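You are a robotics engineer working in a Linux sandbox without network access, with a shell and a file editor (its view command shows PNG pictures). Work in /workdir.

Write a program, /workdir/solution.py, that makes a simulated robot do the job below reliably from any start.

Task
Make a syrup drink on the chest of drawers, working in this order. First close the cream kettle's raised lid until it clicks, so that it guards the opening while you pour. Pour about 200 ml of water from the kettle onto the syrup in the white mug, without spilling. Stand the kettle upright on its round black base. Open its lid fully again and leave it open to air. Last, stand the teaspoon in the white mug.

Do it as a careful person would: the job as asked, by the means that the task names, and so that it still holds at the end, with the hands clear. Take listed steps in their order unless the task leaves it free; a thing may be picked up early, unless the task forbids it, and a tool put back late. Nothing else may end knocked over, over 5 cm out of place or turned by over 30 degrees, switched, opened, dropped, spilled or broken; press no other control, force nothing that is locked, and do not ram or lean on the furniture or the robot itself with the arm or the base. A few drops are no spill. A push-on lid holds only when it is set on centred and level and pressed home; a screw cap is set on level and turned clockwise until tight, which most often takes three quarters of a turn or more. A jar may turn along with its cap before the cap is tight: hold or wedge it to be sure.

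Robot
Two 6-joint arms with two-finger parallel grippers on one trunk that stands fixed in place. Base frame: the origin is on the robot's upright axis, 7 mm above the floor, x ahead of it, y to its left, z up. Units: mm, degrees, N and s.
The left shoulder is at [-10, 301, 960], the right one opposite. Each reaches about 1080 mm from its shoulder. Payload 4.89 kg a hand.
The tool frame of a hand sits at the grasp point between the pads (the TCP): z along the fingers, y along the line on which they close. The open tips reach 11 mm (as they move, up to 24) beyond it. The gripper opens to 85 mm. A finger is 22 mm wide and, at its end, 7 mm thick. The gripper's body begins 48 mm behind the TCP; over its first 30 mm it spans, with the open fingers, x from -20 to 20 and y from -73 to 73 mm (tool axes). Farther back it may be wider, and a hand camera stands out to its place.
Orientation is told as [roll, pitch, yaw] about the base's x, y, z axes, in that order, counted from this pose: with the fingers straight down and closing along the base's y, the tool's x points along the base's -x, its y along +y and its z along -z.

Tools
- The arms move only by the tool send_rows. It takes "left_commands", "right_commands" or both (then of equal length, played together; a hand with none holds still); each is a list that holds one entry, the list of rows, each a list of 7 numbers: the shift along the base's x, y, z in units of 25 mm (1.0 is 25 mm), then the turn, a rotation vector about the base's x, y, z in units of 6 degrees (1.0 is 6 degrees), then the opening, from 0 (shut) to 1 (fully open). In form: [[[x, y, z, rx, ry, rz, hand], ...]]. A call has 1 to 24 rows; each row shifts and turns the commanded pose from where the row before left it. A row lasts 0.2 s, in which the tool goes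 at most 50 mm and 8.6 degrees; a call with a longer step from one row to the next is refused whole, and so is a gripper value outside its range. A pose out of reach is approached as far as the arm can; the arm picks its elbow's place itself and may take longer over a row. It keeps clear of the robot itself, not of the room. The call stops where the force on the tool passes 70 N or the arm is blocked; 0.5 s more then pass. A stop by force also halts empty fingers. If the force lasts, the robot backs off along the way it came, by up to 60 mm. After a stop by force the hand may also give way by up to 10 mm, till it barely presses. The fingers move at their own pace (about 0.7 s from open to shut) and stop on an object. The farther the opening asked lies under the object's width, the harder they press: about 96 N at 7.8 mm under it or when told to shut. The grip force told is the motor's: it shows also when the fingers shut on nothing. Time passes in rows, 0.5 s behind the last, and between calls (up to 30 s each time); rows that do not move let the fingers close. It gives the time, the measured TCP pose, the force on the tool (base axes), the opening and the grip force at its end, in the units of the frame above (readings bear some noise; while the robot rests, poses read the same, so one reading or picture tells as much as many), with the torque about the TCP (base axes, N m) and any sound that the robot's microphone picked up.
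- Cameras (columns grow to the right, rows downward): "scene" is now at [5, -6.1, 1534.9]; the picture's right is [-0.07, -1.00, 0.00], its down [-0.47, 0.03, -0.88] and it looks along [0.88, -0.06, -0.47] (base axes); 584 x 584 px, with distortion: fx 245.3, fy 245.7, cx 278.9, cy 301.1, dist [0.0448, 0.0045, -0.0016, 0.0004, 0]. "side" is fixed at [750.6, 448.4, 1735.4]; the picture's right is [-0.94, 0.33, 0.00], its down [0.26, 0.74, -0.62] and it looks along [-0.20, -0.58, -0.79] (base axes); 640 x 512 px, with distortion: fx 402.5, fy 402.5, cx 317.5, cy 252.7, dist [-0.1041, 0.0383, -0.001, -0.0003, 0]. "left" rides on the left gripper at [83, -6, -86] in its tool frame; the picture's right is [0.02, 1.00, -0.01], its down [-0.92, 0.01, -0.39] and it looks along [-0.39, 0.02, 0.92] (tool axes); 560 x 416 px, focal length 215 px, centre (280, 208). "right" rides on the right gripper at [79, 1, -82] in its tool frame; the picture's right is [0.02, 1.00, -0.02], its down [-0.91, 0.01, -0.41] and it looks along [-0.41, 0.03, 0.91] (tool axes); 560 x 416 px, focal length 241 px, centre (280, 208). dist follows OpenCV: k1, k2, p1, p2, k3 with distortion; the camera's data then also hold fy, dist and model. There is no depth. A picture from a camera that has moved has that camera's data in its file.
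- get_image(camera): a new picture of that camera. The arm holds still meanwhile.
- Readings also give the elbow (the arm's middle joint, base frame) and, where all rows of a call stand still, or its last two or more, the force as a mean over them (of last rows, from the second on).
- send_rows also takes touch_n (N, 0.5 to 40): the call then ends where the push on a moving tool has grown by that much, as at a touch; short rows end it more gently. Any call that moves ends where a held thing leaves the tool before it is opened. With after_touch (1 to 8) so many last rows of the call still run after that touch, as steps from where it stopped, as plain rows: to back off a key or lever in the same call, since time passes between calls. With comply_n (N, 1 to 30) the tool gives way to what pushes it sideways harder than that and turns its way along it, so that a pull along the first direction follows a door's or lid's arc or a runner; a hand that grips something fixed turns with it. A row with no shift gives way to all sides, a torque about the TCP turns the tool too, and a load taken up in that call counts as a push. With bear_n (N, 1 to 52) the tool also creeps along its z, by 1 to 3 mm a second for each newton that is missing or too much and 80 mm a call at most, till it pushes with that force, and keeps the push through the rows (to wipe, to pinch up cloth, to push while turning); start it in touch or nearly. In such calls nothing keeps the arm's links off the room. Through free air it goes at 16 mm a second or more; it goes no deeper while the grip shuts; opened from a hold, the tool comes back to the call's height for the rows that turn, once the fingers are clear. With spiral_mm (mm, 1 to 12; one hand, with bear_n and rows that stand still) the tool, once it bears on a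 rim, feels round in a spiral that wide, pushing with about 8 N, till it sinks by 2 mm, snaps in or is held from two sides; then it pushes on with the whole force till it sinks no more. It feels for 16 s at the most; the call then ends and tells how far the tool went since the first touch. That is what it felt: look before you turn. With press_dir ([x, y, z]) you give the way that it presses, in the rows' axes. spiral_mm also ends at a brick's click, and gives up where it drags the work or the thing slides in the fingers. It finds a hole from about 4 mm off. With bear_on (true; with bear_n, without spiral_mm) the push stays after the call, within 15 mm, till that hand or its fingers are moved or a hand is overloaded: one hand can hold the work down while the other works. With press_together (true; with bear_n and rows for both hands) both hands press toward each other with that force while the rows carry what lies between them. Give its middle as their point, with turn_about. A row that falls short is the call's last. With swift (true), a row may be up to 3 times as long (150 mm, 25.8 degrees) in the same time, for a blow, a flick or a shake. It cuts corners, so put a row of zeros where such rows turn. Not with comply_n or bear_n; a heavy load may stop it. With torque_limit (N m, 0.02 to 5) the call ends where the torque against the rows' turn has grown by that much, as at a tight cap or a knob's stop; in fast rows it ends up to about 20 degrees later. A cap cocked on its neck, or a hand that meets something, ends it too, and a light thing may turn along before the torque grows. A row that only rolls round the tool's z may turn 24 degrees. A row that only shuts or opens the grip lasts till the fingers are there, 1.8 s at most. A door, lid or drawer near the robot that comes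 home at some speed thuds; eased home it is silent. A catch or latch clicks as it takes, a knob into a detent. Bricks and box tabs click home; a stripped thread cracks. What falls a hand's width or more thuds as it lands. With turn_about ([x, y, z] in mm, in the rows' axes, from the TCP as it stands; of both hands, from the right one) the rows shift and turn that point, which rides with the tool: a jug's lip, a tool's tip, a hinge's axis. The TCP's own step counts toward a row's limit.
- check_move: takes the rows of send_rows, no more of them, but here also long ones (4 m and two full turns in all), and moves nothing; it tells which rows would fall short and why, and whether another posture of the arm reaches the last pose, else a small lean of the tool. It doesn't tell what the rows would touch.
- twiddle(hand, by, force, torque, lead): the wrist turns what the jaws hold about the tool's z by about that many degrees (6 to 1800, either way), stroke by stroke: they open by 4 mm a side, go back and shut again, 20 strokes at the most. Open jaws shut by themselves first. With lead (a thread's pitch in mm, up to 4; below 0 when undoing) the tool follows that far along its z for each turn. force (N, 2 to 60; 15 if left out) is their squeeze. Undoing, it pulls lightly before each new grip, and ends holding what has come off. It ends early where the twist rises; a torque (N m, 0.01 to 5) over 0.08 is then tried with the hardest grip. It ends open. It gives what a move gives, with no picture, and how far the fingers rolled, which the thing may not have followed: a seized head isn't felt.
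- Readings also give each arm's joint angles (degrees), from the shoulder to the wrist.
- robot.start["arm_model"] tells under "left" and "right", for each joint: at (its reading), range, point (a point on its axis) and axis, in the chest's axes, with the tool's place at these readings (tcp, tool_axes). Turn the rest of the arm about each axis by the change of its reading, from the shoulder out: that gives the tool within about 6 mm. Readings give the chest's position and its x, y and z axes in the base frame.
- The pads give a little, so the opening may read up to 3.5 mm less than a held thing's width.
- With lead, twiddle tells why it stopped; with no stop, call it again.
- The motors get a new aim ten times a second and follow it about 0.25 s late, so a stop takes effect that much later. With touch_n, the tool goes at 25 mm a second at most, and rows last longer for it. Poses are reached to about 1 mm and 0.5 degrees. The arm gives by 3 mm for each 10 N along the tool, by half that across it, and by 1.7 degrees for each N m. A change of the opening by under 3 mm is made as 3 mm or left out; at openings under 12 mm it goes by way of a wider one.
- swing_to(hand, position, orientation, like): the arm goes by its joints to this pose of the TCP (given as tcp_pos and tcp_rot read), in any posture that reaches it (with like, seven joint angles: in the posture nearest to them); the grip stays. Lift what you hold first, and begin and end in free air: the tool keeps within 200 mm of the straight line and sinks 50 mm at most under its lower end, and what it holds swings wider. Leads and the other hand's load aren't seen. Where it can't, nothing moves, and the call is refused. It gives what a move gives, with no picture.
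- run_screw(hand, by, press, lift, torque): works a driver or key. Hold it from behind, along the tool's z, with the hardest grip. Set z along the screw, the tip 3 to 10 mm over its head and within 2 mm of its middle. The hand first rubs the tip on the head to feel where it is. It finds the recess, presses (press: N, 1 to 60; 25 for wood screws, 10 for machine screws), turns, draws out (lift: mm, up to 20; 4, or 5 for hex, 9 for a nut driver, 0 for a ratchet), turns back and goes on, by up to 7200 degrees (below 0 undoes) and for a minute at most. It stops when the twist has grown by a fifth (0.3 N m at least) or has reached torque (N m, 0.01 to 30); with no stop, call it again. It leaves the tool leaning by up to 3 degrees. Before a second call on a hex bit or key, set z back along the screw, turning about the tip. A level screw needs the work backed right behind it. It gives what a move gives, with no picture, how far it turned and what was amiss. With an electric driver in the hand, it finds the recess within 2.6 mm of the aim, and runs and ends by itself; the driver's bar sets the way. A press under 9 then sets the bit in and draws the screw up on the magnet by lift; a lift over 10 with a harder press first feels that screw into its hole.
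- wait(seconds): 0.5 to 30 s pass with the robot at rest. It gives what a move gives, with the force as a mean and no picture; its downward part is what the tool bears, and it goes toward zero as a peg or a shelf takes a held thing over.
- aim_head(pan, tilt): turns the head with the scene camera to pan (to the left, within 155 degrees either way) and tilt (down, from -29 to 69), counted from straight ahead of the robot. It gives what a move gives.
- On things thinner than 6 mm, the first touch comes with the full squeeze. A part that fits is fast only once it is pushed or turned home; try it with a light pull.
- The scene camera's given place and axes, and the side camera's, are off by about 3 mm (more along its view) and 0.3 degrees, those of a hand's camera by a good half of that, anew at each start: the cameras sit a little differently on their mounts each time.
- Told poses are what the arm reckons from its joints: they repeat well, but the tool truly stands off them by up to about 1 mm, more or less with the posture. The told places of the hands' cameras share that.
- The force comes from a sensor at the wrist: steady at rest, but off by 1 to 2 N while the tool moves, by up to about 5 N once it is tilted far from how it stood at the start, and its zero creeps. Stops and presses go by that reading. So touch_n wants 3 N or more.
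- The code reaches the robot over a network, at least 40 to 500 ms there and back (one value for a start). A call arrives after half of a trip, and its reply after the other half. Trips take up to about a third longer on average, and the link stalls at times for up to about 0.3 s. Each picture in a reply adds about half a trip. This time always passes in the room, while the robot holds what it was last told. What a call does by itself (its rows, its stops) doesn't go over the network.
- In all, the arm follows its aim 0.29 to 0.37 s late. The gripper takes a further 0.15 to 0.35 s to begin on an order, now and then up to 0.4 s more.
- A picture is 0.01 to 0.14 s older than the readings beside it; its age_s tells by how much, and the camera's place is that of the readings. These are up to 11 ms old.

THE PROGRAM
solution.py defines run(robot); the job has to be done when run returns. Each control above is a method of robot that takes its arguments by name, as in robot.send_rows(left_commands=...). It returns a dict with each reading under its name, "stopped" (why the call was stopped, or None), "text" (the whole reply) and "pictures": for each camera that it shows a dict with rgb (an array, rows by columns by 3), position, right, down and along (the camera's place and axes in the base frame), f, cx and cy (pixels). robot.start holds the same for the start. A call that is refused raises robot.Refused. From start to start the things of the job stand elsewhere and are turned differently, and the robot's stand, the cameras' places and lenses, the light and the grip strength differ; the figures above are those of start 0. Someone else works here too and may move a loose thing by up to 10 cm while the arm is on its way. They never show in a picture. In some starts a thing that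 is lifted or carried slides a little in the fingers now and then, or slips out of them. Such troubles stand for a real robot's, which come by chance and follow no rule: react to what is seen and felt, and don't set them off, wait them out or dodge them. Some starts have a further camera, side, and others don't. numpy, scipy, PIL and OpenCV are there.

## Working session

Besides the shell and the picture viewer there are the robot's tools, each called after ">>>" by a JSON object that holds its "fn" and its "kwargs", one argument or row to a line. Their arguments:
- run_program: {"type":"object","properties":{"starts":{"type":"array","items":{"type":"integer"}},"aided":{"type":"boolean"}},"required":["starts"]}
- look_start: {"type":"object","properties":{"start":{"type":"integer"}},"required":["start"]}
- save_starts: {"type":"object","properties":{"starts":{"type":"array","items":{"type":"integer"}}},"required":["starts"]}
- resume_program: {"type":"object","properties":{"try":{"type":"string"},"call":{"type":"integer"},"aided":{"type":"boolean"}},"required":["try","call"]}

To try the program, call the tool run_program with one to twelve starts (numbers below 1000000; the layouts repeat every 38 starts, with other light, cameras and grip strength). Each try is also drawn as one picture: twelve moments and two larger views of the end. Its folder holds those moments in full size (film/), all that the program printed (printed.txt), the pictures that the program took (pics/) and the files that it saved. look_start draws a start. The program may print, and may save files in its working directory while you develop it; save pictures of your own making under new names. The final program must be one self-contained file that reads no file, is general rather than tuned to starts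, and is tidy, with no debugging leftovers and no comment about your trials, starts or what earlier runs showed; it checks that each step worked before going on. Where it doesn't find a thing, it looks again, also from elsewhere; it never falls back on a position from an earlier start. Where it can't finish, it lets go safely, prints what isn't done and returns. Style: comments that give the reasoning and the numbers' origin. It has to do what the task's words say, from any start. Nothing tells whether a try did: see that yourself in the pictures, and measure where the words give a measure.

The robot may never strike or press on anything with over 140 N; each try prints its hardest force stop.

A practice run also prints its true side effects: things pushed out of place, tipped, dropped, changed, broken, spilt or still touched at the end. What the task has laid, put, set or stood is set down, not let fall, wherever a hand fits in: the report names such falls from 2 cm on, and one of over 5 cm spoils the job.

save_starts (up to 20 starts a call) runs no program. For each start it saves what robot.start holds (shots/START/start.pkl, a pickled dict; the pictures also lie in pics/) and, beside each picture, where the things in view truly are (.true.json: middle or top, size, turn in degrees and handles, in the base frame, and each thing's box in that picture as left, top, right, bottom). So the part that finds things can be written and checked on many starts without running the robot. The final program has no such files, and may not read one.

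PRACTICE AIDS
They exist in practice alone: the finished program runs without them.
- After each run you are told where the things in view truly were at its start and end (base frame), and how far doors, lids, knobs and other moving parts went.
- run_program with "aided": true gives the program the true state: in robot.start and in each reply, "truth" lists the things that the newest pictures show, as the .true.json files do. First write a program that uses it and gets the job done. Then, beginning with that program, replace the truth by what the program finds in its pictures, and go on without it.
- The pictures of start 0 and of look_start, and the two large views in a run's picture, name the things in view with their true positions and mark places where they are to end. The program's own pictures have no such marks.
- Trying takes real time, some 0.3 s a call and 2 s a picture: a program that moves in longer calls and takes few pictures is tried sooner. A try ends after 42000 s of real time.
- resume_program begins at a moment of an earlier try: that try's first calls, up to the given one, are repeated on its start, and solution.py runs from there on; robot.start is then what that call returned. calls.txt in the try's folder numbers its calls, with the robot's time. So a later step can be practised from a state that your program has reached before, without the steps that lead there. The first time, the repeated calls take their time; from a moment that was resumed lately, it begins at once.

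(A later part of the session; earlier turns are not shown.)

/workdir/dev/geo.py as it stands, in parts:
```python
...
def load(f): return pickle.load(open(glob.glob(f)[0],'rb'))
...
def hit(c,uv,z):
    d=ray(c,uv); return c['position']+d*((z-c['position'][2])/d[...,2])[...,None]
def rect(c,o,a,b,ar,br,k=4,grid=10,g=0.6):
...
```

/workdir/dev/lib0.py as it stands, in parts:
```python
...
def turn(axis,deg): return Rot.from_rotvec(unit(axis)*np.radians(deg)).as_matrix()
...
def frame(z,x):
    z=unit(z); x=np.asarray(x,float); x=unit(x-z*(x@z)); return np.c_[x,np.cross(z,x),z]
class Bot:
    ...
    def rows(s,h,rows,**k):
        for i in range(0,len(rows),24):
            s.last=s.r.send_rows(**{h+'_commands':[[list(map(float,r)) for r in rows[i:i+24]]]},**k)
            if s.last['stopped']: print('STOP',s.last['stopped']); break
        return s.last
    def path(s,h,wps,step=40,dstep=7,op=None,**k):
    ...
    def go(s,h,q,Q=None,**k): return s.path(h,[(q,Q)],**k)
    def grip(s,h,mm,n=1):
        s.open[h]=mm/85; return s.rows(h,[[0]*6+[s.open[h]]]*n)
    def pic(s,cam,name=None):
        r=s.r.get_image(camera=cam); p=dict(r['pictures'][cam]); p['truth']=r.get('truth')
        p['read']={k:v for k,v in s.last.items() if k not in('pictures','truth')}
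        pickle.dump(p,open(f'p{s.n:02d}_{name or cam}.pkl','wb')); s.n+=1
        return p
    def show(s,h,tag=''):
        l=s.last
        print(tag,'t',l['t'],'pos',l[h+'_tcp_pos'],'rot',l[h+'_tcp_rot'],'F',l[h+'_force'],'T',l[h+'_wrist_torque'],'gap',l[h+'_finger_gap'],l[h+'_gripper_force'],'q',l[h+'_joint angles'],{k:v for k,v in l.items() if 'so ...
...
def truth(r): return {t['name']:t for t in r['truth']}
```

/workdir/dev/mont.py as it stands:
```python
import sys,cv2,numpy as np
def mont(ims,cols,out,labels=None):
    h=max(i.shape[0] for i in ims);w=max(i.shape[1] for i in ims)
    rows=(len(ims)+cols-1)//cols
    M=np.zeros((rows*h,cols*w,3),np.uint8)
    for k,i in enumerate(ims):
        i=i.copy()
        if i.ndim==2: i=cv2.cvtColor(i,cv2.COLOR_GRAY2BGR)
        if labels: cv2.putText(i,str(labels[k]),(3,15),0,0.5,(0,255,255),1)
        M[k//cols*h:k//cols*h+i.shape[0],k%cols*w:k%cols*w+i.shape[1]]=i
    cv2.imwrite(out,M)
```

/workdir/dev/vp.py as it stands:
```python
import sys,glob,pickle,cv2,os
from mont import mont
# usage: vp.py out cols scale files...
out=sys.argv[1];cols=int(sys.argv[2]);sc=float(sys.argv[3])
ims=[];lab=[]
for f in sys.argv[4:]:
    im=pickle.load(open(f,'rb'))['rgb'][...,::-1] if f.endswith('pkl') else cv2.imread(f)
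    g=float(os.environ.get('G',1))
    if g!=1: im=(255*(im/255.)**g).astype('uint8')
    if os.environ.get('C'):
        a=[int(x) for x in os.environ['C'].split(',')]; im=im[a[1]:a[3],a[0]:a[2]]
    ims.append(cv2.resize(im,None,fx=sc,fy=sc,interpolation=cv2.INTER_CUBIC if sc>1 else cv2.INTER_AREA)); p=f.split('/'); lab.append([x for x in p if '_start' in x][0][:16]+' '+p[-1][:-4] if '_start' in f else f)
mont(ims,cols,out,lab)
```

View /tmp/a.png

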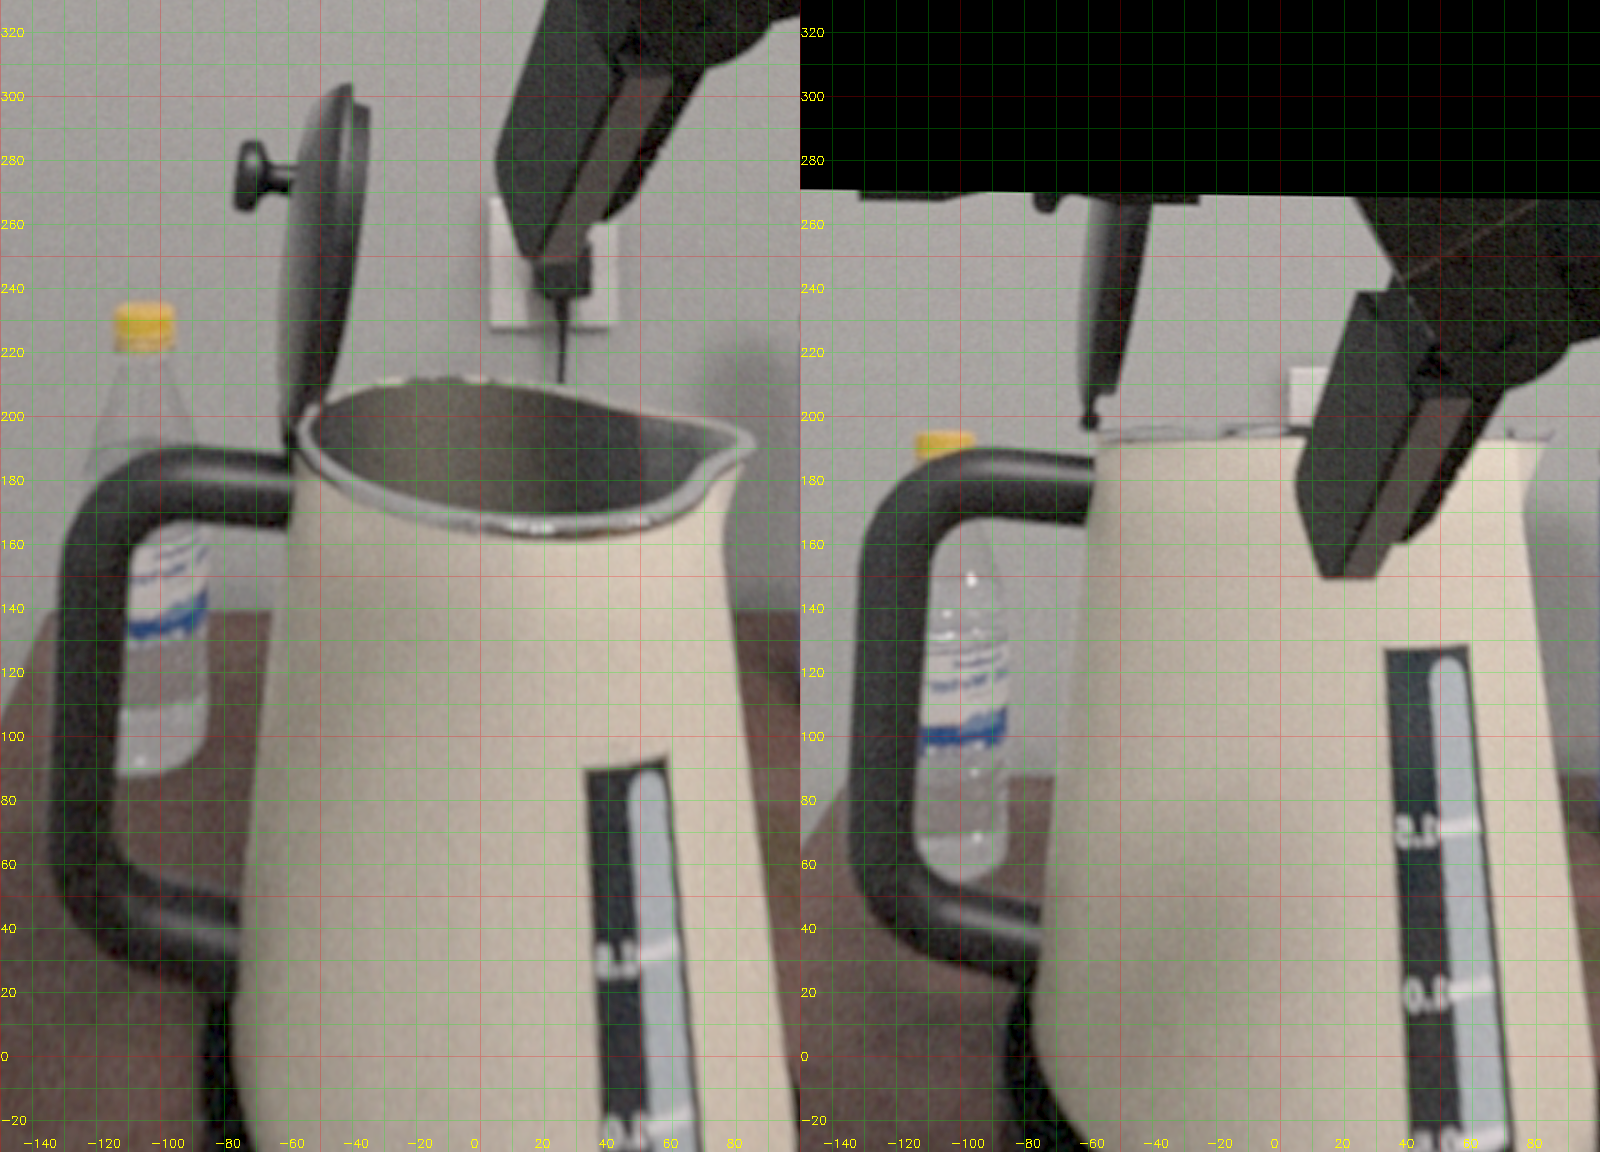

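View /tmp/b.png

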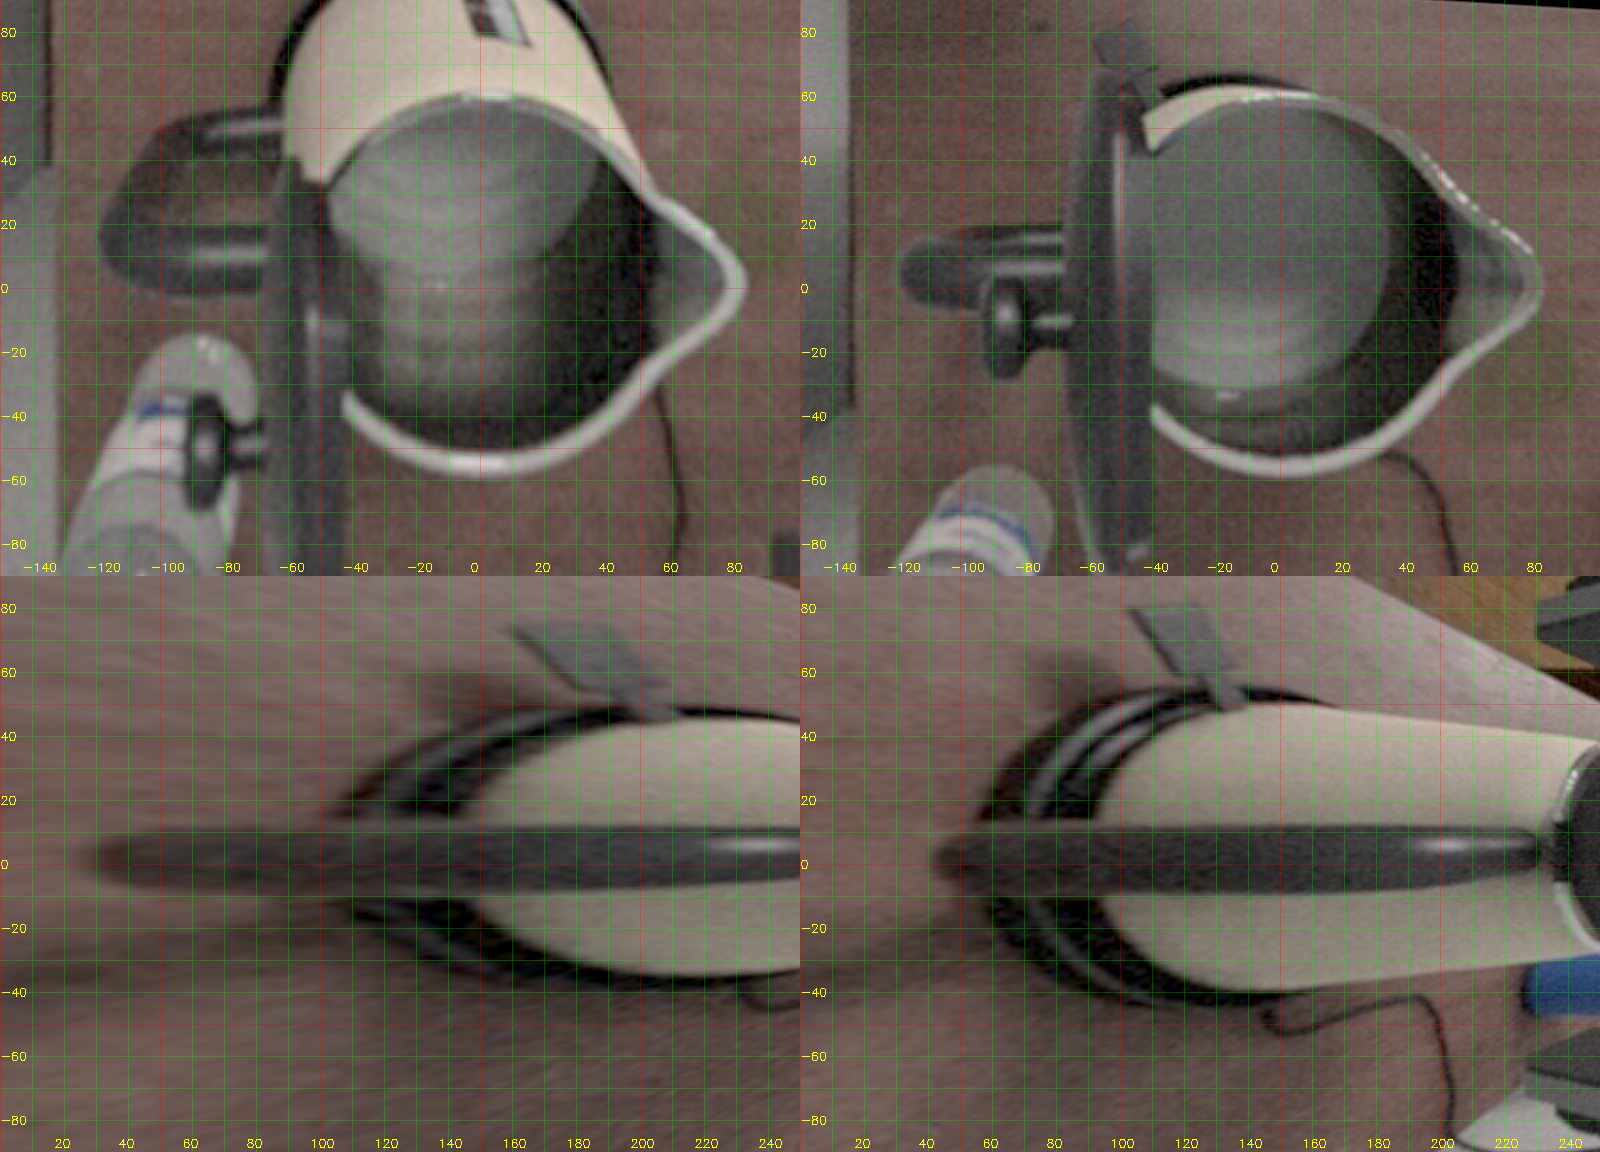

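```bash
cd /workdir/dev; cat > top.py <<'E'
from geo import *
def tr(s):
    th={}
    for f in glob.glob(f'../shots/{s}/pics/*.true.json'):
        for t in json.load(open(f))['things']: th[t['name']]=t
    return th
if __name__=='__main__':
  for a in (0,20):
    ims=[]
    for s in range(a,min(a+20,38)):
        d=load(f'../shots/{s}/start.pkl');T=tr(s);B=np.array(T['kettle base']['centre']);B[2]=T['kettle base']['foot_top_z'][0]
        ims.append(rect(d['pictures']['side'],B,np.array([0,-1.,0]),np.array([1.,0,0]),(-680,280),(-320,320),k=.5,grid=100))
    mont(ims,4,f'/tmp/top{a}.png',list(range(a,a+20)))
  d=load('../shots/0/start.pkl');c=d['pictures']['scene']
  print(hit(c,[[390,455],[410,500],[432,550]],-7)); print(hit(c,[[186,410],[401,419],[372,341],[214,339]],771))
  c=load('../runs/003_start3/p04*'); print(hit(c,np.array([[138,130],[450,110]])/1.15,808), hit(c,np.array([[240,35],[560,8]])/1.15,-7))
E
python3 top.py
```

```text
[[ 871.87 -740.5    -7.  ]
 [ 650.1  -735.04   -7.  ]
 [ 470.27 -728.76   -7.  ]]
[[ 632.84  286.77  771.  ]
 [ 549.06 -464.72  771.  ]
 [ 982.82 -543.77  771.  ]
 [1052.14  258.33  771.  ]]
[[1018.48 -363.01  808.  ]
 [ 574.13 -379.06  808.  ]] [[1041.33 -603.19   -7.  ]
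 [ -60.6  -653.37   -7.  ]]
```

View /tmp/top0.png

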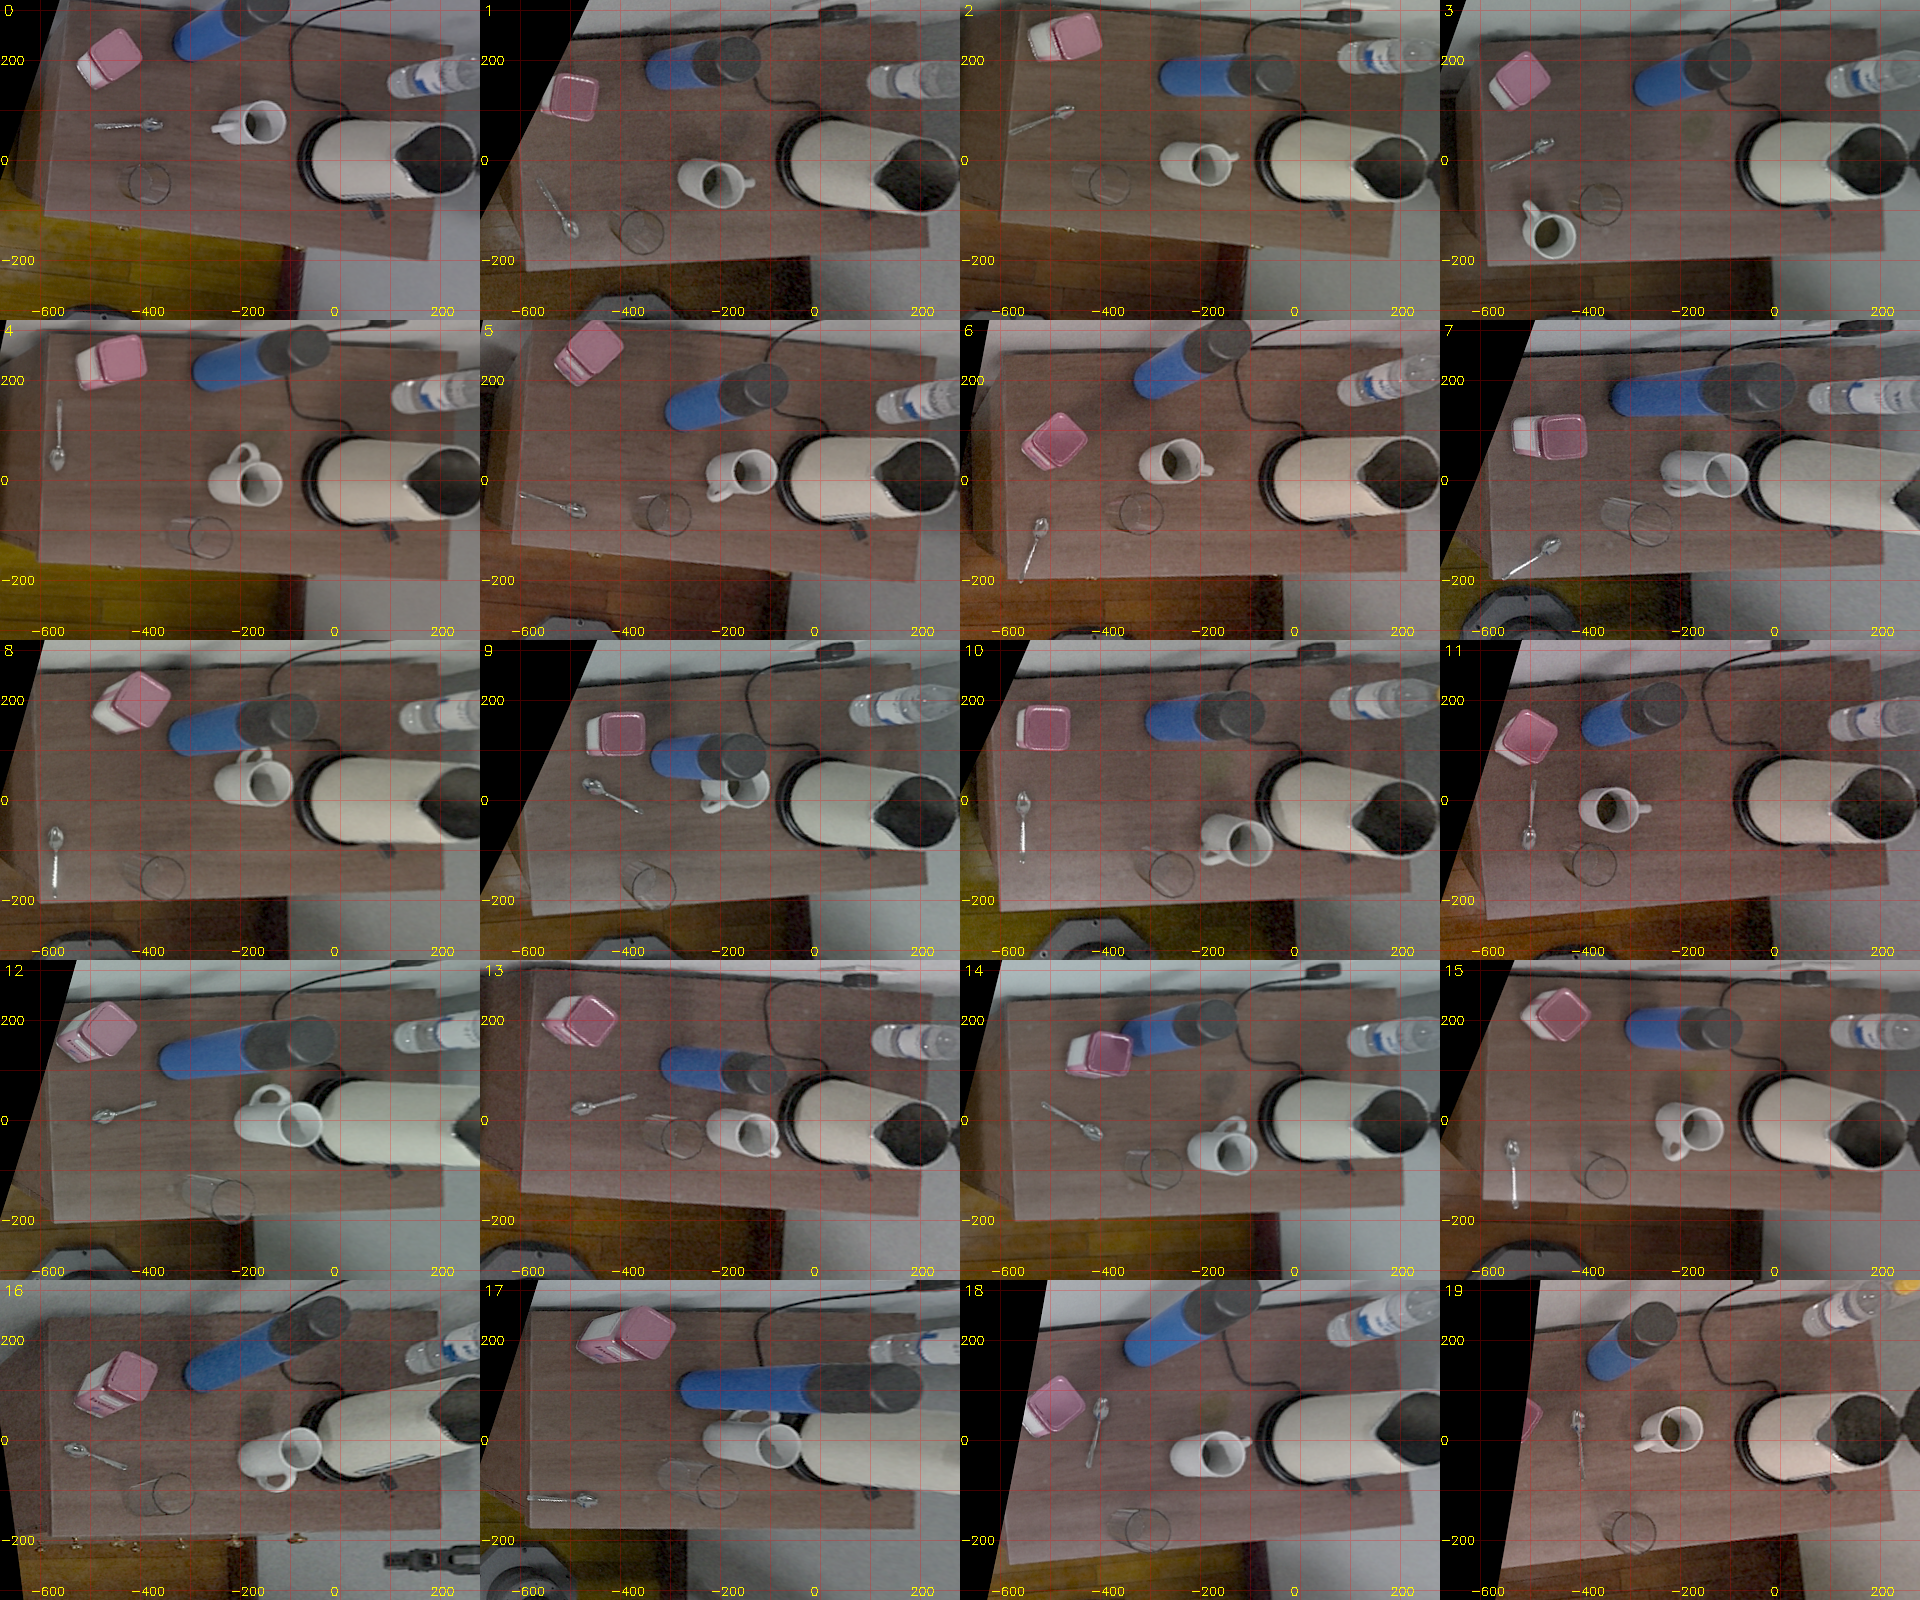

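View /tmp/top20.png

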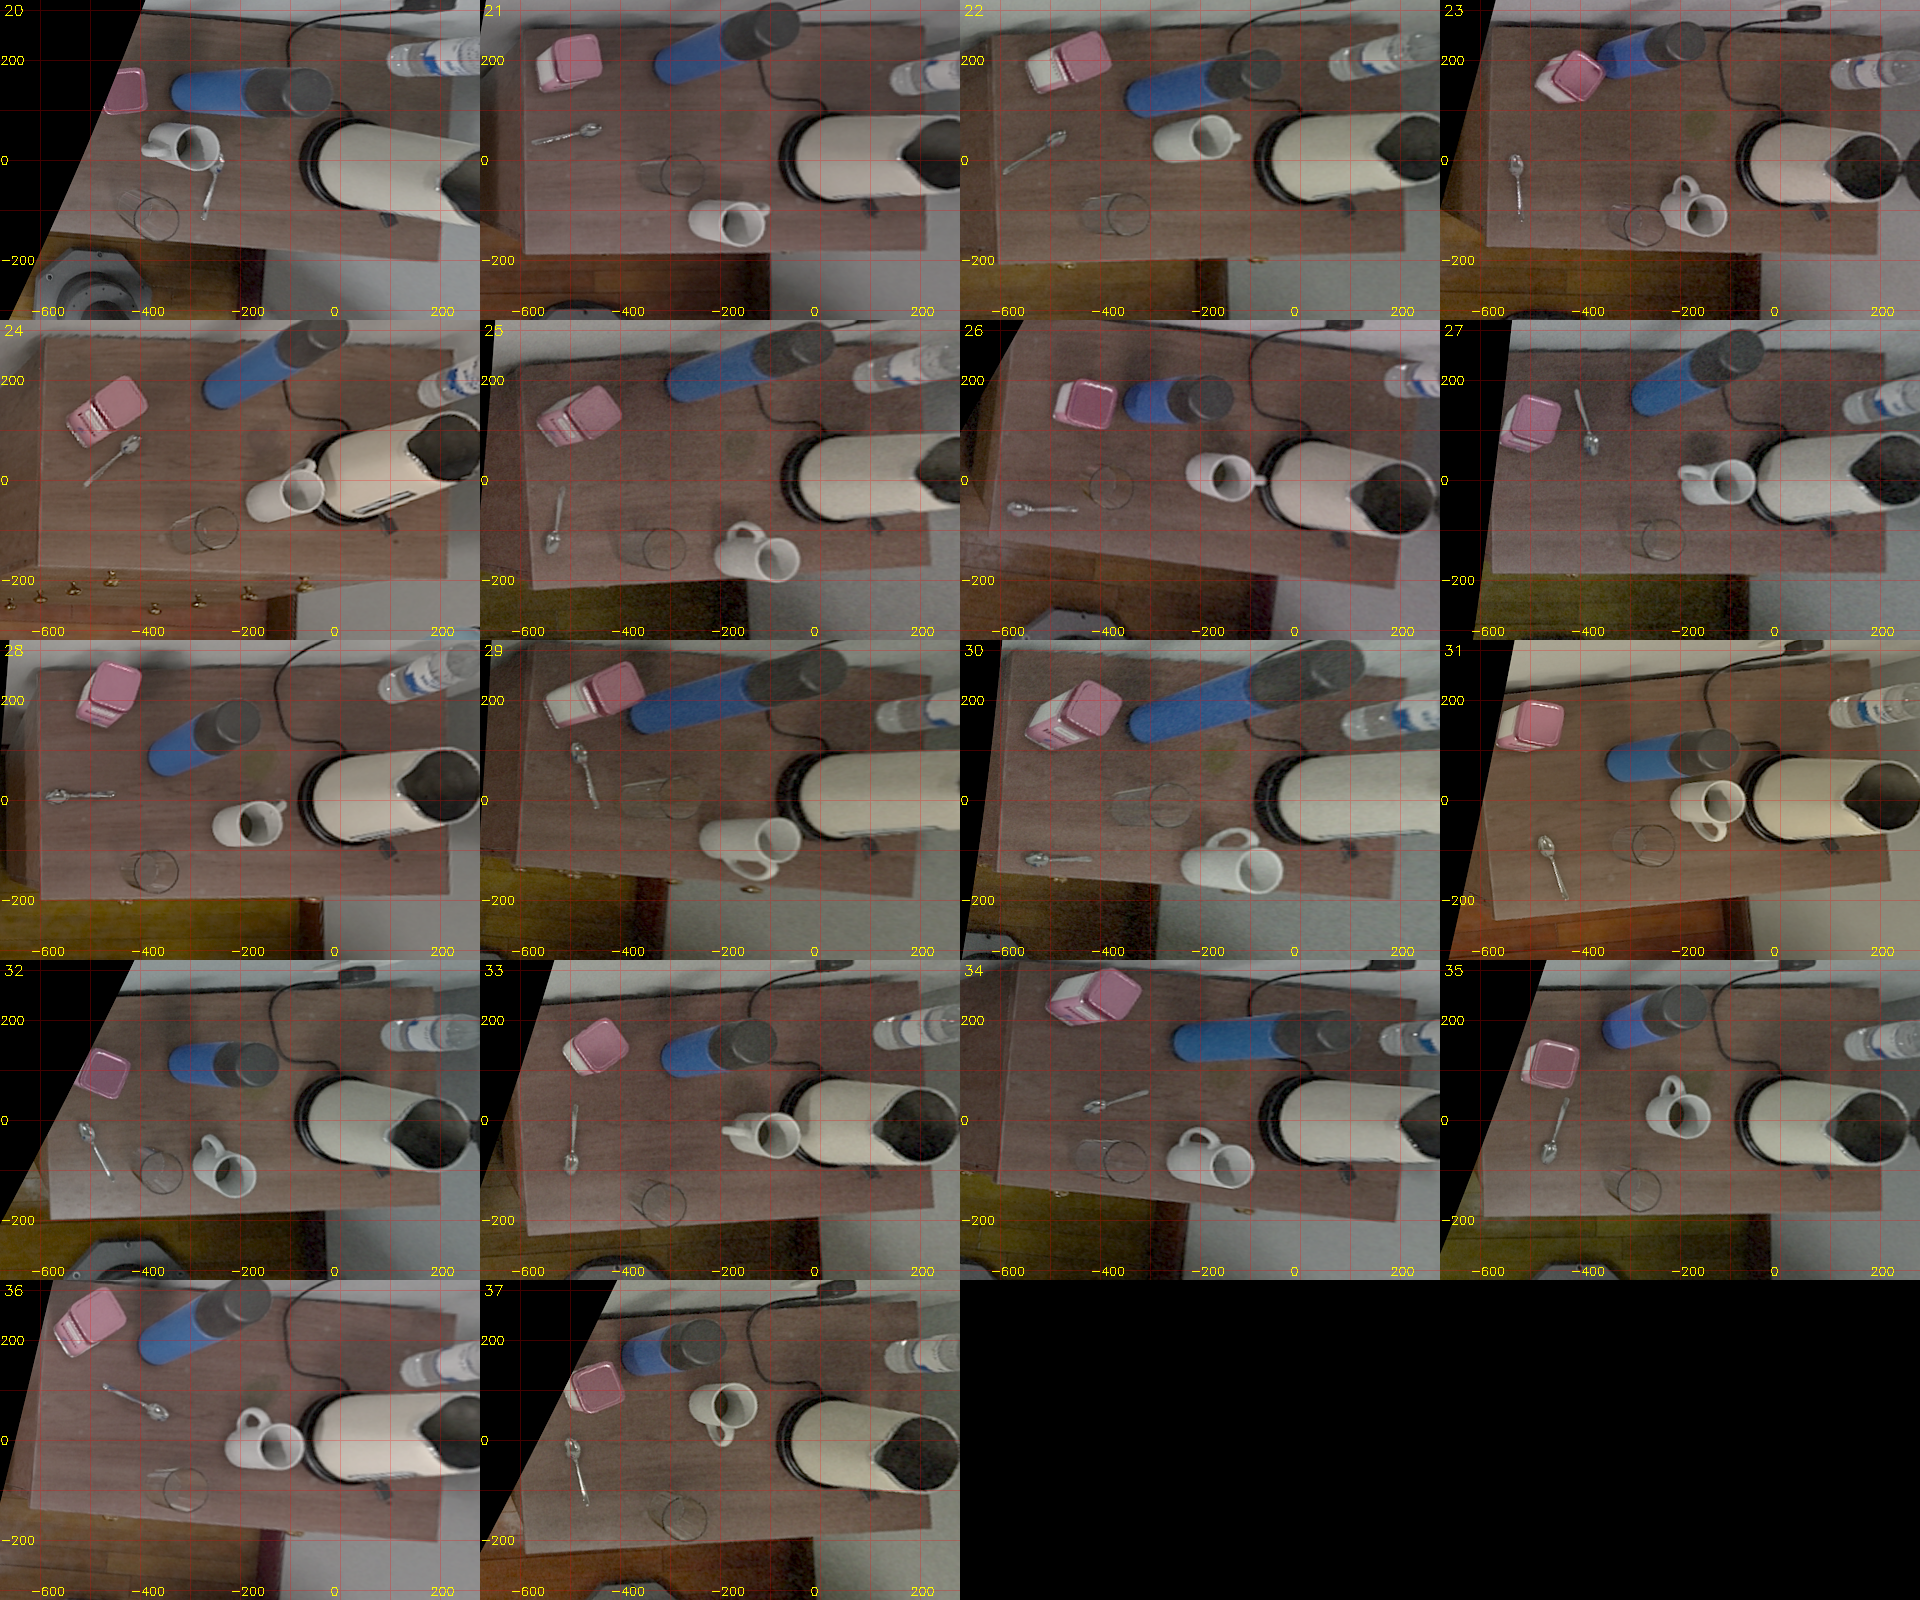

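```bash
cd /workdir; cat >> dev/lib0.py <<'E'
Z=np.array([0,0,1.])
class K:
    def __init__(k,T):
        b=T['kettle base']; k.s=b['size'][0]/179; k.table=b['foot_top_z'][0]
        ax=np.array(T['kettle lid']['axis']); y=np.radians(T['kettle']['yaw']+180)
        k.u=np.array([np.cos(y),np.sin(y),0]); k.f=np.cross(k.u,Z)
        k.o=np.array(T['kettle']['centre'])+32*k.s*k.u; k.o[2]=T['kettle']['foot_top_z'][0]
    def P(k,u,z,f=0): return k.o+k.s*(u*k.u+z*Z)+f*k.f
    def lidR(k,a): return turn(k.f,a)
    def L(k,a,l,n,f=0): return k.P(-62,199)+k.lidR(a)@(k.s*(l*k.u+n*Z))+f*k.f
def mug(T):
    m=T['mug']; y=np.radians(m['yaw']); c=np.array(m['centre'])-(m['size'][0]-m['size'][1])/2*np.array([np.cos(y),np.sin(y),0]); c[2]=m['foot_top_z'][1]; return c
def extra(r):
    return [l for l in r['text'].split('\n') if not l.startswith(('t:','left_','right_','chest','head','left joints','right joints')) or 'mean' in l]
E
cat > dev/e2.py <<'E'
def run(robot):
    b=Bot(robot); T=truth(robot.start); k=K(T)
    def sh(tag):
        b.show('right',tag); t=truth(b.last); print('   ',extra(b.last),t.get('kettle lid',{}).get('now'),{a:t['kettle'][a] for a in('centre','tilt','yaw')} if 'kettle' in t else None)
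    b.go('left',[400,350,1290]); robot.aim_head(pan=0,tilt=42); b.pic('scene')
    R=frame(k.f*0.5-Z*0.866,-k.f)
    tip=lambda p:p-R[:,2]*20
    b.path('right',[(tip(k.P(-110,380)),R),(tip(k.L(82,76,55)),R)],op=0); sh('pre'); b.pic('right')
    for a in [82,78,74,70,60,50,40,30,20,10,5]:
        b.go('right',tip(k.L(a,76,34)),R,step=5); sh(a)
        if a in(70,40,10): b.pic('right'); sh('p')
    b.rows('right',[[0,0,-1/25,0,0,0,0]]*24,touch_n=25); sh('press'); b.pic('right')
    b.go('right',tip(k.L(0,76,80)),R); sh('up'); b.pic('right')
    c=np.radians(35); R=frame(k.f*np.cos(c)-Z*np.sin(c),-Z); R=turn(k.f,-3.4)@R
    G=k.P(-122,132)
    b.path('right',[(k.P(-122,300,-100),R),(G-R[:,2]*90,R)],op=55); sh('pregrasp'); b.pic('right')
    b.go('right',G-R[:,2]*3,R,step=15); sh('in'); b.pic('right')
    r=b.last=robot.wait(seconds=3); print(r['text'])
    b.grip('right',0,3); sh('grip'); b.pic('right'); b.pic('scene')
    b.rows('right',[[0,0,4/25,0,0,0,0]]*15); sh('lift'); b.pic('right'); b.pic('scene')
    for i in range(6):
        b.last=robot.wait(seconds=3); sh('wait')
E
cat dev/lib0.py dev/e2.py > solution.py
```

```text
(no output)
```

>>> {"fn": "run_program", "kwargs": {
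  "starts": [2],
  "aided": true
}}

```text
start 2: the program ran to its end; ended at 62 s after 40 calls; force stops 0; side effects: kettle is still touched; picture: runs/004_start2/film.png
truly, at the start (base frame, mm): kettle lid middle [742.0, -316.0, 1060.0], turned to 82.0 degrees (shut 0.0, open 82.0); kettle middle [744.0, -295.0, 905.0], turned -96.0 degrees; mug middle [747.0, -41.0, 839.0], turned -76.0 degrees; kettle base middle [747.0, -264.0, 804.0], turned -96.0 degrees; teaspoon middle [825.0, 252.0, 800.0], turned -68.0 degrees
truly, at the end (base frame, mm): kettle lid middle [746.0, -267.0, 1063.0], turned to -0.0 degrees (shut 0.0, open 82.0); kettle middle [743.0, -294.0, 964.0], turned -95.0 degrees; mug middle [747.0, -41.0, 839.0], turned -76.0 degrees; kettle base middle [747.0, -264.0, 804.0], turned -96.0 degrees; teaspoon middle [825.0, 252.0, 800.0], turned -68.0 degrees; kettle switch middle [646.0, -310.0, 890.0], turned to 0.0 degrees (shut 0.0, open 14.0); lid middle [947.0, -375.0, 999.0], turned -134.0 degrees; water bottle middle [947.0, -375.0, 897.0], turned -134.0 degrees; kettle base cord middle [948.0, -186.0, 836.0]; kettle base plug middle [1020.0, -170.0, 1009.0], turned -96.0 degrees; flask cup middle [910.0, -19.0, 1021.0], turned -110.0 degrees; vacuum flask middle [910.0, -19.0, 917.0], turned -110.0 degrees; top chest drawer middle [739.0, -74.0, 674.0], slid to 0.0 (shut 0.0, open 337.0)
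truly, parts that move: kettle lid turns from 0 (shut) to 82 (open) degrees: 82 at the start, -0 to 82 on the way, -0 at the end; kettle switch turns from 0 (shut) to 14 (open) degrees: 0 at the start, 0 to 0 on the way, 0 at the end; top chest drawer slides from 0 (shut) to 337 (open) mm: 0 at the start, 0 to 0 on the way, 0 at the end
[] -0.0 {'centre': [743.0, -294.0, 964.0], 'tilt': 0, 'yaw': -95.0}
wait t 44.2 pos [733.1, -382.9, 998.5] rot [-5.4, -54.7, -1.6] F [-1.0, 1.9, -14.0] T [-1.41, -0.22, -0.26] gap 22.3 55.9 q [-8.3, 21.1, 0.0, 118.9, 194.9, 89.9, -3.9] {'left_mean force': [-0.45, 0.59, -0.31], 'right_mean force': [-0.7, 1.91, -14.39]}
    ['left_mean force: [-0.45, 0.59, -0.31]', 'right_mean force: [-0.7, 1.91, -14.39]'] -0.0 {'centre': [743.0, -294.0, 965.0], 'tilt': 0, 'yaw': -95.0}
wait t 47.8 pos [733.1, -382.9, 998.5] rot [-5.4, -54.7, -1.6] F [-0.8, 2.2, -14.5] T [-1.44, -0.26, -0.29] gap 22.3 55.3 q [-8.3, 21.1, 0.0, 118.9, 194.9, 89.9, -3.9] {'left_mean force': [-0.46, 0.57, -0.32], 'right_mean force': [-0.7, 1.93, -14.39]}
    ['left_mean force: [-0.46, 0.57, -0.32]', 'right_mean force: [-0.7, 1.93, -14.39]'] -0.0 {'centre': [743.0, -294.0, 964.0], 'tilt': 0, 'yaw': -95.0}
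wait t 51.3 pos [733.1, -382.9, 998.5] rot [-5.4, -54.7, -1.6] F [-0.8, 1.8, -14.4] T [-1.41, -0.24, -0.25] gap 22.3 55.9 q [-8.3, 21.1, 0.0, 118.9, 194.9, 89.9, -3.9] {'left_mean force': [-0.47, 0.61, -0.34], 'right_mean force': [-0.7, 1.96, -14.43]}
    ['left_mean force: [-0.47, 0.61, -0.34]', 'right_mean force: [-0.7, 1.96, -14.43]'] -0.0 {'centre': [743.0, -294.0, 964.0], 'tilt': 0, 'yaw': -95.0}
wait t 54.9 pos [733.1, -382.9, 998.5] rot [-5.4, -54.7, -1.6] F [-0.7, 1.8, -14.4] T [-1.41, -0.24, -0.26] gap 22.3 55.2 q [-8.3, 21.1, 0.0, 118.9, 194.9, 89.9, -3.9] {'left_mean force': [-0.51, 0.61, -0.33], 'right_mean force': [-0.69, 1.93, -14.41]}
    ['left_mean force: [-0.51, 0.61, -0.33]', 'right_mean force: [-0.69, 1.93, -14.41]'] -0.0 {'centre': [743.0, -294.0, 964.0], 'tilt': 0, 'yaw': -95.0}
wait t 58.5 pos [733.1, -382.9, 998.5] rot [-5.4, -54.7, -1.5] F [-0.8, 1.9, -14.4] T [-1.42, -0.24, -0.26] gap 22.3 55.9 q [-8.3, 21.1, 0.0, 118.9, 194.9, 89.9, -3.9] {'left_mean force': [-0.51, 0.66, -0.33], 'right_mean force': [-0.67, 1.93, -14.43]}
    ['left_mean force: [-0.51, 0.66, -0.33]', 'right_mean force: [-0.67, 1.93, -14.43]'] -0.0 {'centre': [743.0, -294.0, 964.0], 'tilt': 0, 'yaw': -95.0}
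wait t 62.0 pos [733.1, -382.9, 998.5] rot [-5.4, -54.7, -1.5] F [-0.7, 1.7, -14.2] T [-1.39, -0.21, -0.23] gap 22.3 55.6 q [-8.3, 21.1, 0.0, 118.9, 194.9, 89.9, -3.9] {'left_mean force': [-0.5, 0.68, -0.29], 'right_mean force': [-0.68, 1.93, -14.4]}
    ['left_mean force: [-0.5, 0.68, -0.29]', 'right_mean force: [-0.68, 1.93, -14.4]'] -0.0 {'centre': [743.0, -294.0, 964.0], 'tilt': 0, 'yaw': -95.0}
```

```bash
cd /workdir; sed -e "s/'left_mean force[^]]*\]//g" runs/004_start2/printed.txt | grep -v '^left' | cut -c1-230 | head -56; G=0.7 python3 dev/vp.py /tmp/a.png 4 0.85 runs/004_start2/p*right.pkl
```

```text
pre t 6.6 pos [726.2, -365.9, 1103.0] rot [0.0, -29.9, -5.9] F [-0.6, 0.4, -0.8] T [-0.03, -0.18, -0.04] gap 0.0 44.9 q [-7.2, 9.8, 0.0, 97.4, 137.0, 89.3, -1.1] {}
    [] 82.0 {'centre': [744.0, -295.0, 905.0], 'tilt': 0, 'yaw': -96.0}
82 t 8.4 pos [728.3, -346.5, 1099.2] rot [0.0, -29.8, -5.9] F [-0.8, 0.3, -0.5] T [-0.03, -0.22, -0.05] gap 0.0 44.8 q [-5.1, 10.6, 0.0, 97.0, 137.4, 90.4, 0.8] {}
    [] 78.6 {'centre': [744.0, -295.0, 905.0], 'tilt': 0, 'yaw': -96.0}
78 t 9.5 pos [728.9, -339.5, 1101.1] rot [0.1, -30.3, -6.0] F [-0.4, 0.4, -0.8] T [-0.04, -0.17, -0.06] gap 0.0 44.9 q [-4.3, 10.7, 0.0, 96.9, 137.8, 90.7, 1.4] {}
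    [] 62.4 {'centre': [744.0, -295.0, 905.0], 'tilt': 0, 'yaw': -96.0}
74 t 10.4 pos [729.9, -335.6, 1101.9] rot [0.1, -30.3, -6.0] F [-0.6, 0.4, -0.9] T [-0.04, -0.19, -0.04] gap 0.0 45.2 q [-3.9, 10.9, 0.0, 96.5, 137.6, 90.9, 1.8] {}
    [] 2.9 {'centre': [744.0, -295.0, 905.0], 'tilt': 0, 'yaw': -96.0}
70 t 11.5 pos [730.1, -329.1, 1103.0] rot [0.0, -29.8, -6.4] F [-0.2, 0.1, -0.8] T [0.01, -0.15, -0.03] gap 0.0 45.3 q [-3.1, 11.1, 0.0, 95.7, 136.6, 91.6, 2.9] {}
    [] 2.9 {'centre': [744.0, -295.0, 905.0], 'tilt': 0, 'yaw': -96.0}
p t 11.5 pos [730.1, -329.1, 1103.0] rot [0.0, -29.8, -6.4] F [-0.2, 0.1, -0.8] T [0.01, -0.15, -0.03] gap 0.0 45.3 q [-3.1, 11.1, 0.0, 95.7, 136.6, 91.6, 2.9] {}
    [] 2.9 {'centre': [744.0, -295.0, 905.0], 'tilt': 0, 'yaw': -96.0}
60 t 12.9 pos [732.1, -314.4, 1102.2] rot [-0.5, -29.9, -5.7] F [-1.0, 0.2, -0.7] T [0.0, -0.24, -0.01] gap 0.0 44.6 q [-1.5, 11.8, 0.0, 95.0, 136.6, 92.6, 3.6] {}
    [] 2.9 {'centre': [744.0, -295.0, 905.0], 'tilt': 0, 'yaw': -96.0}
50 t 14.2 pos [733.2, -301.3, 1099.8] rot [0.0, -29.8, -5.9] F [-0.3, 0.3, -0.9] T [-0.02, -0.16, -0.04] gap 0.0 44.5 q [-0.3, 12.4, 0.0, 94.6, 136.7, 92.8, 4.9] {}
    [] 2.9 {'centre': [744.0, -295.0, 905.0], 'tilt': 0, 'yaw': -96.0}
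40 t 15.5 pos [734.6, -287.7, 1095.2] rot [0.1, -30.3, -6.0] F [-0.8, 0.6, -0.8] T [-0.06, -0.22, -0.05] gap 0.0 45.0 q [1.1, 13.1, 0.0, 94.8, 138.0, 93.4, 6.1] {}
    [] 2.9 {'centre': [744.0, -295.0, 905.0], 'tilt': 0, 'yaw': -96.0}
p t 15.5 pos [734.6, -287.7, 1095.2] rot [0.1, -30.3, -6.0] F [-0.8, 0.6, -0.8] T [-0.06, -0.22, -0.05] gap 0.0 45.0 q [1.1, 13.1, 0.0, 94.8, 138.0, 93.4, 6.1] {}
    [] 2.9 {'centre': [744.0, -295.0, 905.0], 'tilt': 0, 'yaw': -96.0}
30 t 16.9 pos [736.1, -275.6, 1086.9] rot [0.0, -29.8, -5.9] F [-0.6, 0.3, -0.9] T [-0.03, -0.2, -0.04] gap 0.0 45.2 q [2.4, 14.2, 0.0, 94.3, 138.0, 94.1, 7.2] {}
    [] 2.9 {'centre': [744.0, -295.0, 905.0], 'tilt': 0, 'yaw': -96.0}
20 t 18.2 pos [737.4, -264.5, 1077.7] rot [0.1, -30.3, -6.0] F [-0.8, 0.1, -0.5] T [0.0, -0.19, -0.03] gap 0.0 44.9 q [3.5, 15.0, 0.0, 94.9, 139.9, 94.6, 8.1] {}
    [] 2.9 {'centre': [744.0, -295.0, 905.0], 'tilt': 0, 'yaw': -96.0}
10 t 19.5 pos [737.7, -256.2, 1067.2] rot [0.0, -29.7, -6.4] F [-0.4, 0.7, -0.7] T [-0.08, -0.2, -0.07] gap 0.0 44.6 q [4.4, 16.0, 0.0, 95.0, 140.2, 95.3, 9.4] {}
    [] 2.9 {'centre': [744.0, -295.0, 905.0], 'tilt': 0, 'yaw': -96.0}
p t 19.5 pos [737.7, -256.2, 1067.2] rot [0.0, -29.7, -6.4] F [-0.4, 0.7, -0.7] T [-0.08, -0.2, -0.07] gap 0.0 44.6 q [4.4, 16.0, 0.0, 95.0, 140.2, 95.3, 9.4] {}
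    [] 2.9 {'centre': [744.0, -295.0, 905.0], 'tilt': 0, 'yaw': -96.0}
5 t 20.7 pos [738.7, -252.3, 1060.9] rot [0.1, -30.2, -6.0] F [-0.9, 0.0, 0.1] T [-0.04, -0.2, -0.02] gap 0.0 44.5 q [4.6, 16.4, 0.0, 95.7, 141.9, 95.2, 9.2] {}
    [] 2.7 {'centre': [744.0, -295.0, 905.0], 'tilt': 0, 'yaw': -96.0}
STOP stopped in row 20 (right hand): the force on the tool changed by as much as was asked; the commanded pose now lies on the row's line, as far along as the tool got
press t 25.2 pos [738.5, -251.2, 1057.5] rot [0.5, -31.0, -6.1] F [1.2, 3.0, 3.0] T [0.05, -0.22, -0.04] gap 0.0 45.4 q [4.7, 16.5, 0.0, 96.6, 143.7, 95.0, 9.3] {}
    ['heard: click', "stopped in row 20 (right hand): the force on the tool changed by as much as was asked; the commanded pose now lies on the row's line, as far along as the tool got"] -0.0 {'centre': [744.0, -295.0, 905.0], 'ti
up t 26.4 pos [739.2, -250.4, 1098.3] rot [-0.2, -29.1, -5.7] F [-0.6, 0.5, -0.8] T [-0.06, -0.19, -0.06] gap 0.0 45.0 q [4.9, 15.1, 0.0, 91.0, 134.8, 95.4, 9.3] {}
    [] -0.0 {'centre': [744.0, -295.0, 905.0], 'tilt': 0, 'yaw': -96.0}
pregrasp t 28.8 pos [661.1, -371.8, 989.8] rot [-6.6, -54.9, -0.8] F [-1.0, 1.5, -1.4] T [-0.09, -0.35, -0.16] gap 55.2 0.1 q [-7.9, 15.3, 0.0, 130.5, 201.0, 90.8, -4.1] {}
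    [] -0.0 {'centre': [744.0, -295.0, 905.0], 'tilt': 0, 'yaw': -96.0}
in t 30.8 pos [732.9, -382.3, 938.7] rot [-5.7, -54.7, -1.6] F [-1.0, 1.9, -2.0] T [-0.15, -0.4, -0.22] gap 55.2 0.1 q [-8.1, 28.8, 0.0, 120.4, 204.0, 90.4, -3.8] {}
    [] -0.0 {'centre': [744.0, -295.0, 905.0], 'tilt': 0, 'yaw': -96.0}
t: 34.5
right_tcp_pos: [732.8, -382.3, 938.7]
right_tcp_rot: [-5.7, -54.7, -1.6]
right_force: [-1.3, 2.0, -2.1]
right_mean force: [-1.06, 1.93, -2.02]
right_wrist_torque: [-0.15, -0.44, -0.24]
right_finger_gap: 55.2
right_gripper_force: 0.1
right_joint angles: [-8.1, 28.8, 0.0, 120.4, 204.0, 90.4, -3.8]
right_elbow: [263.1, -441.9, 1333.0]
chest position: [-0.1, 0.1, 959.8]
chest axes: [[1.0, 0.0, 0.0], [0.0, 1.0, 0.0], [0.0, 0.0, 1.0]]
head pan, tilt: [0.0, 42.1]
grip t 36.4 pos [732.8, -382.3, 938.8] rot [-6.0, -54.9, -1.2] F [2.5, 0.9, -2.1] T [-0.95, -1.02, -0.45] gap 22.3 56.0 q [-8.1, 28.8, 0.0, 120.4, 204.4, 90.3, -4.0] {, 'right_mean force': [-1.06, 1.1, -1.29]}
    [', 'right_mean force: [-1.06, 1.1, -1.29]'] -0.0 {'centre': [743.0, -294.0, 905.0], 'tilt': 0, 'yaw': -95.0}
lift t 40.4 pos [733.0, -382.8, 998.6] rot [-5.9, -55.0, -1.2] F [-0.9, 2.1, -14.8] T [-1.39, -0.34, -0.27] gap 22.3 55.3 q [-8.3, 21.2, 0.0, 119.0, 195.5, 90.1, -4.1] {}
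    [] -0.0 {'centre': [743.0, -294.0, 964.0], 'tilt': 0, 'yaw': -95.0}
```

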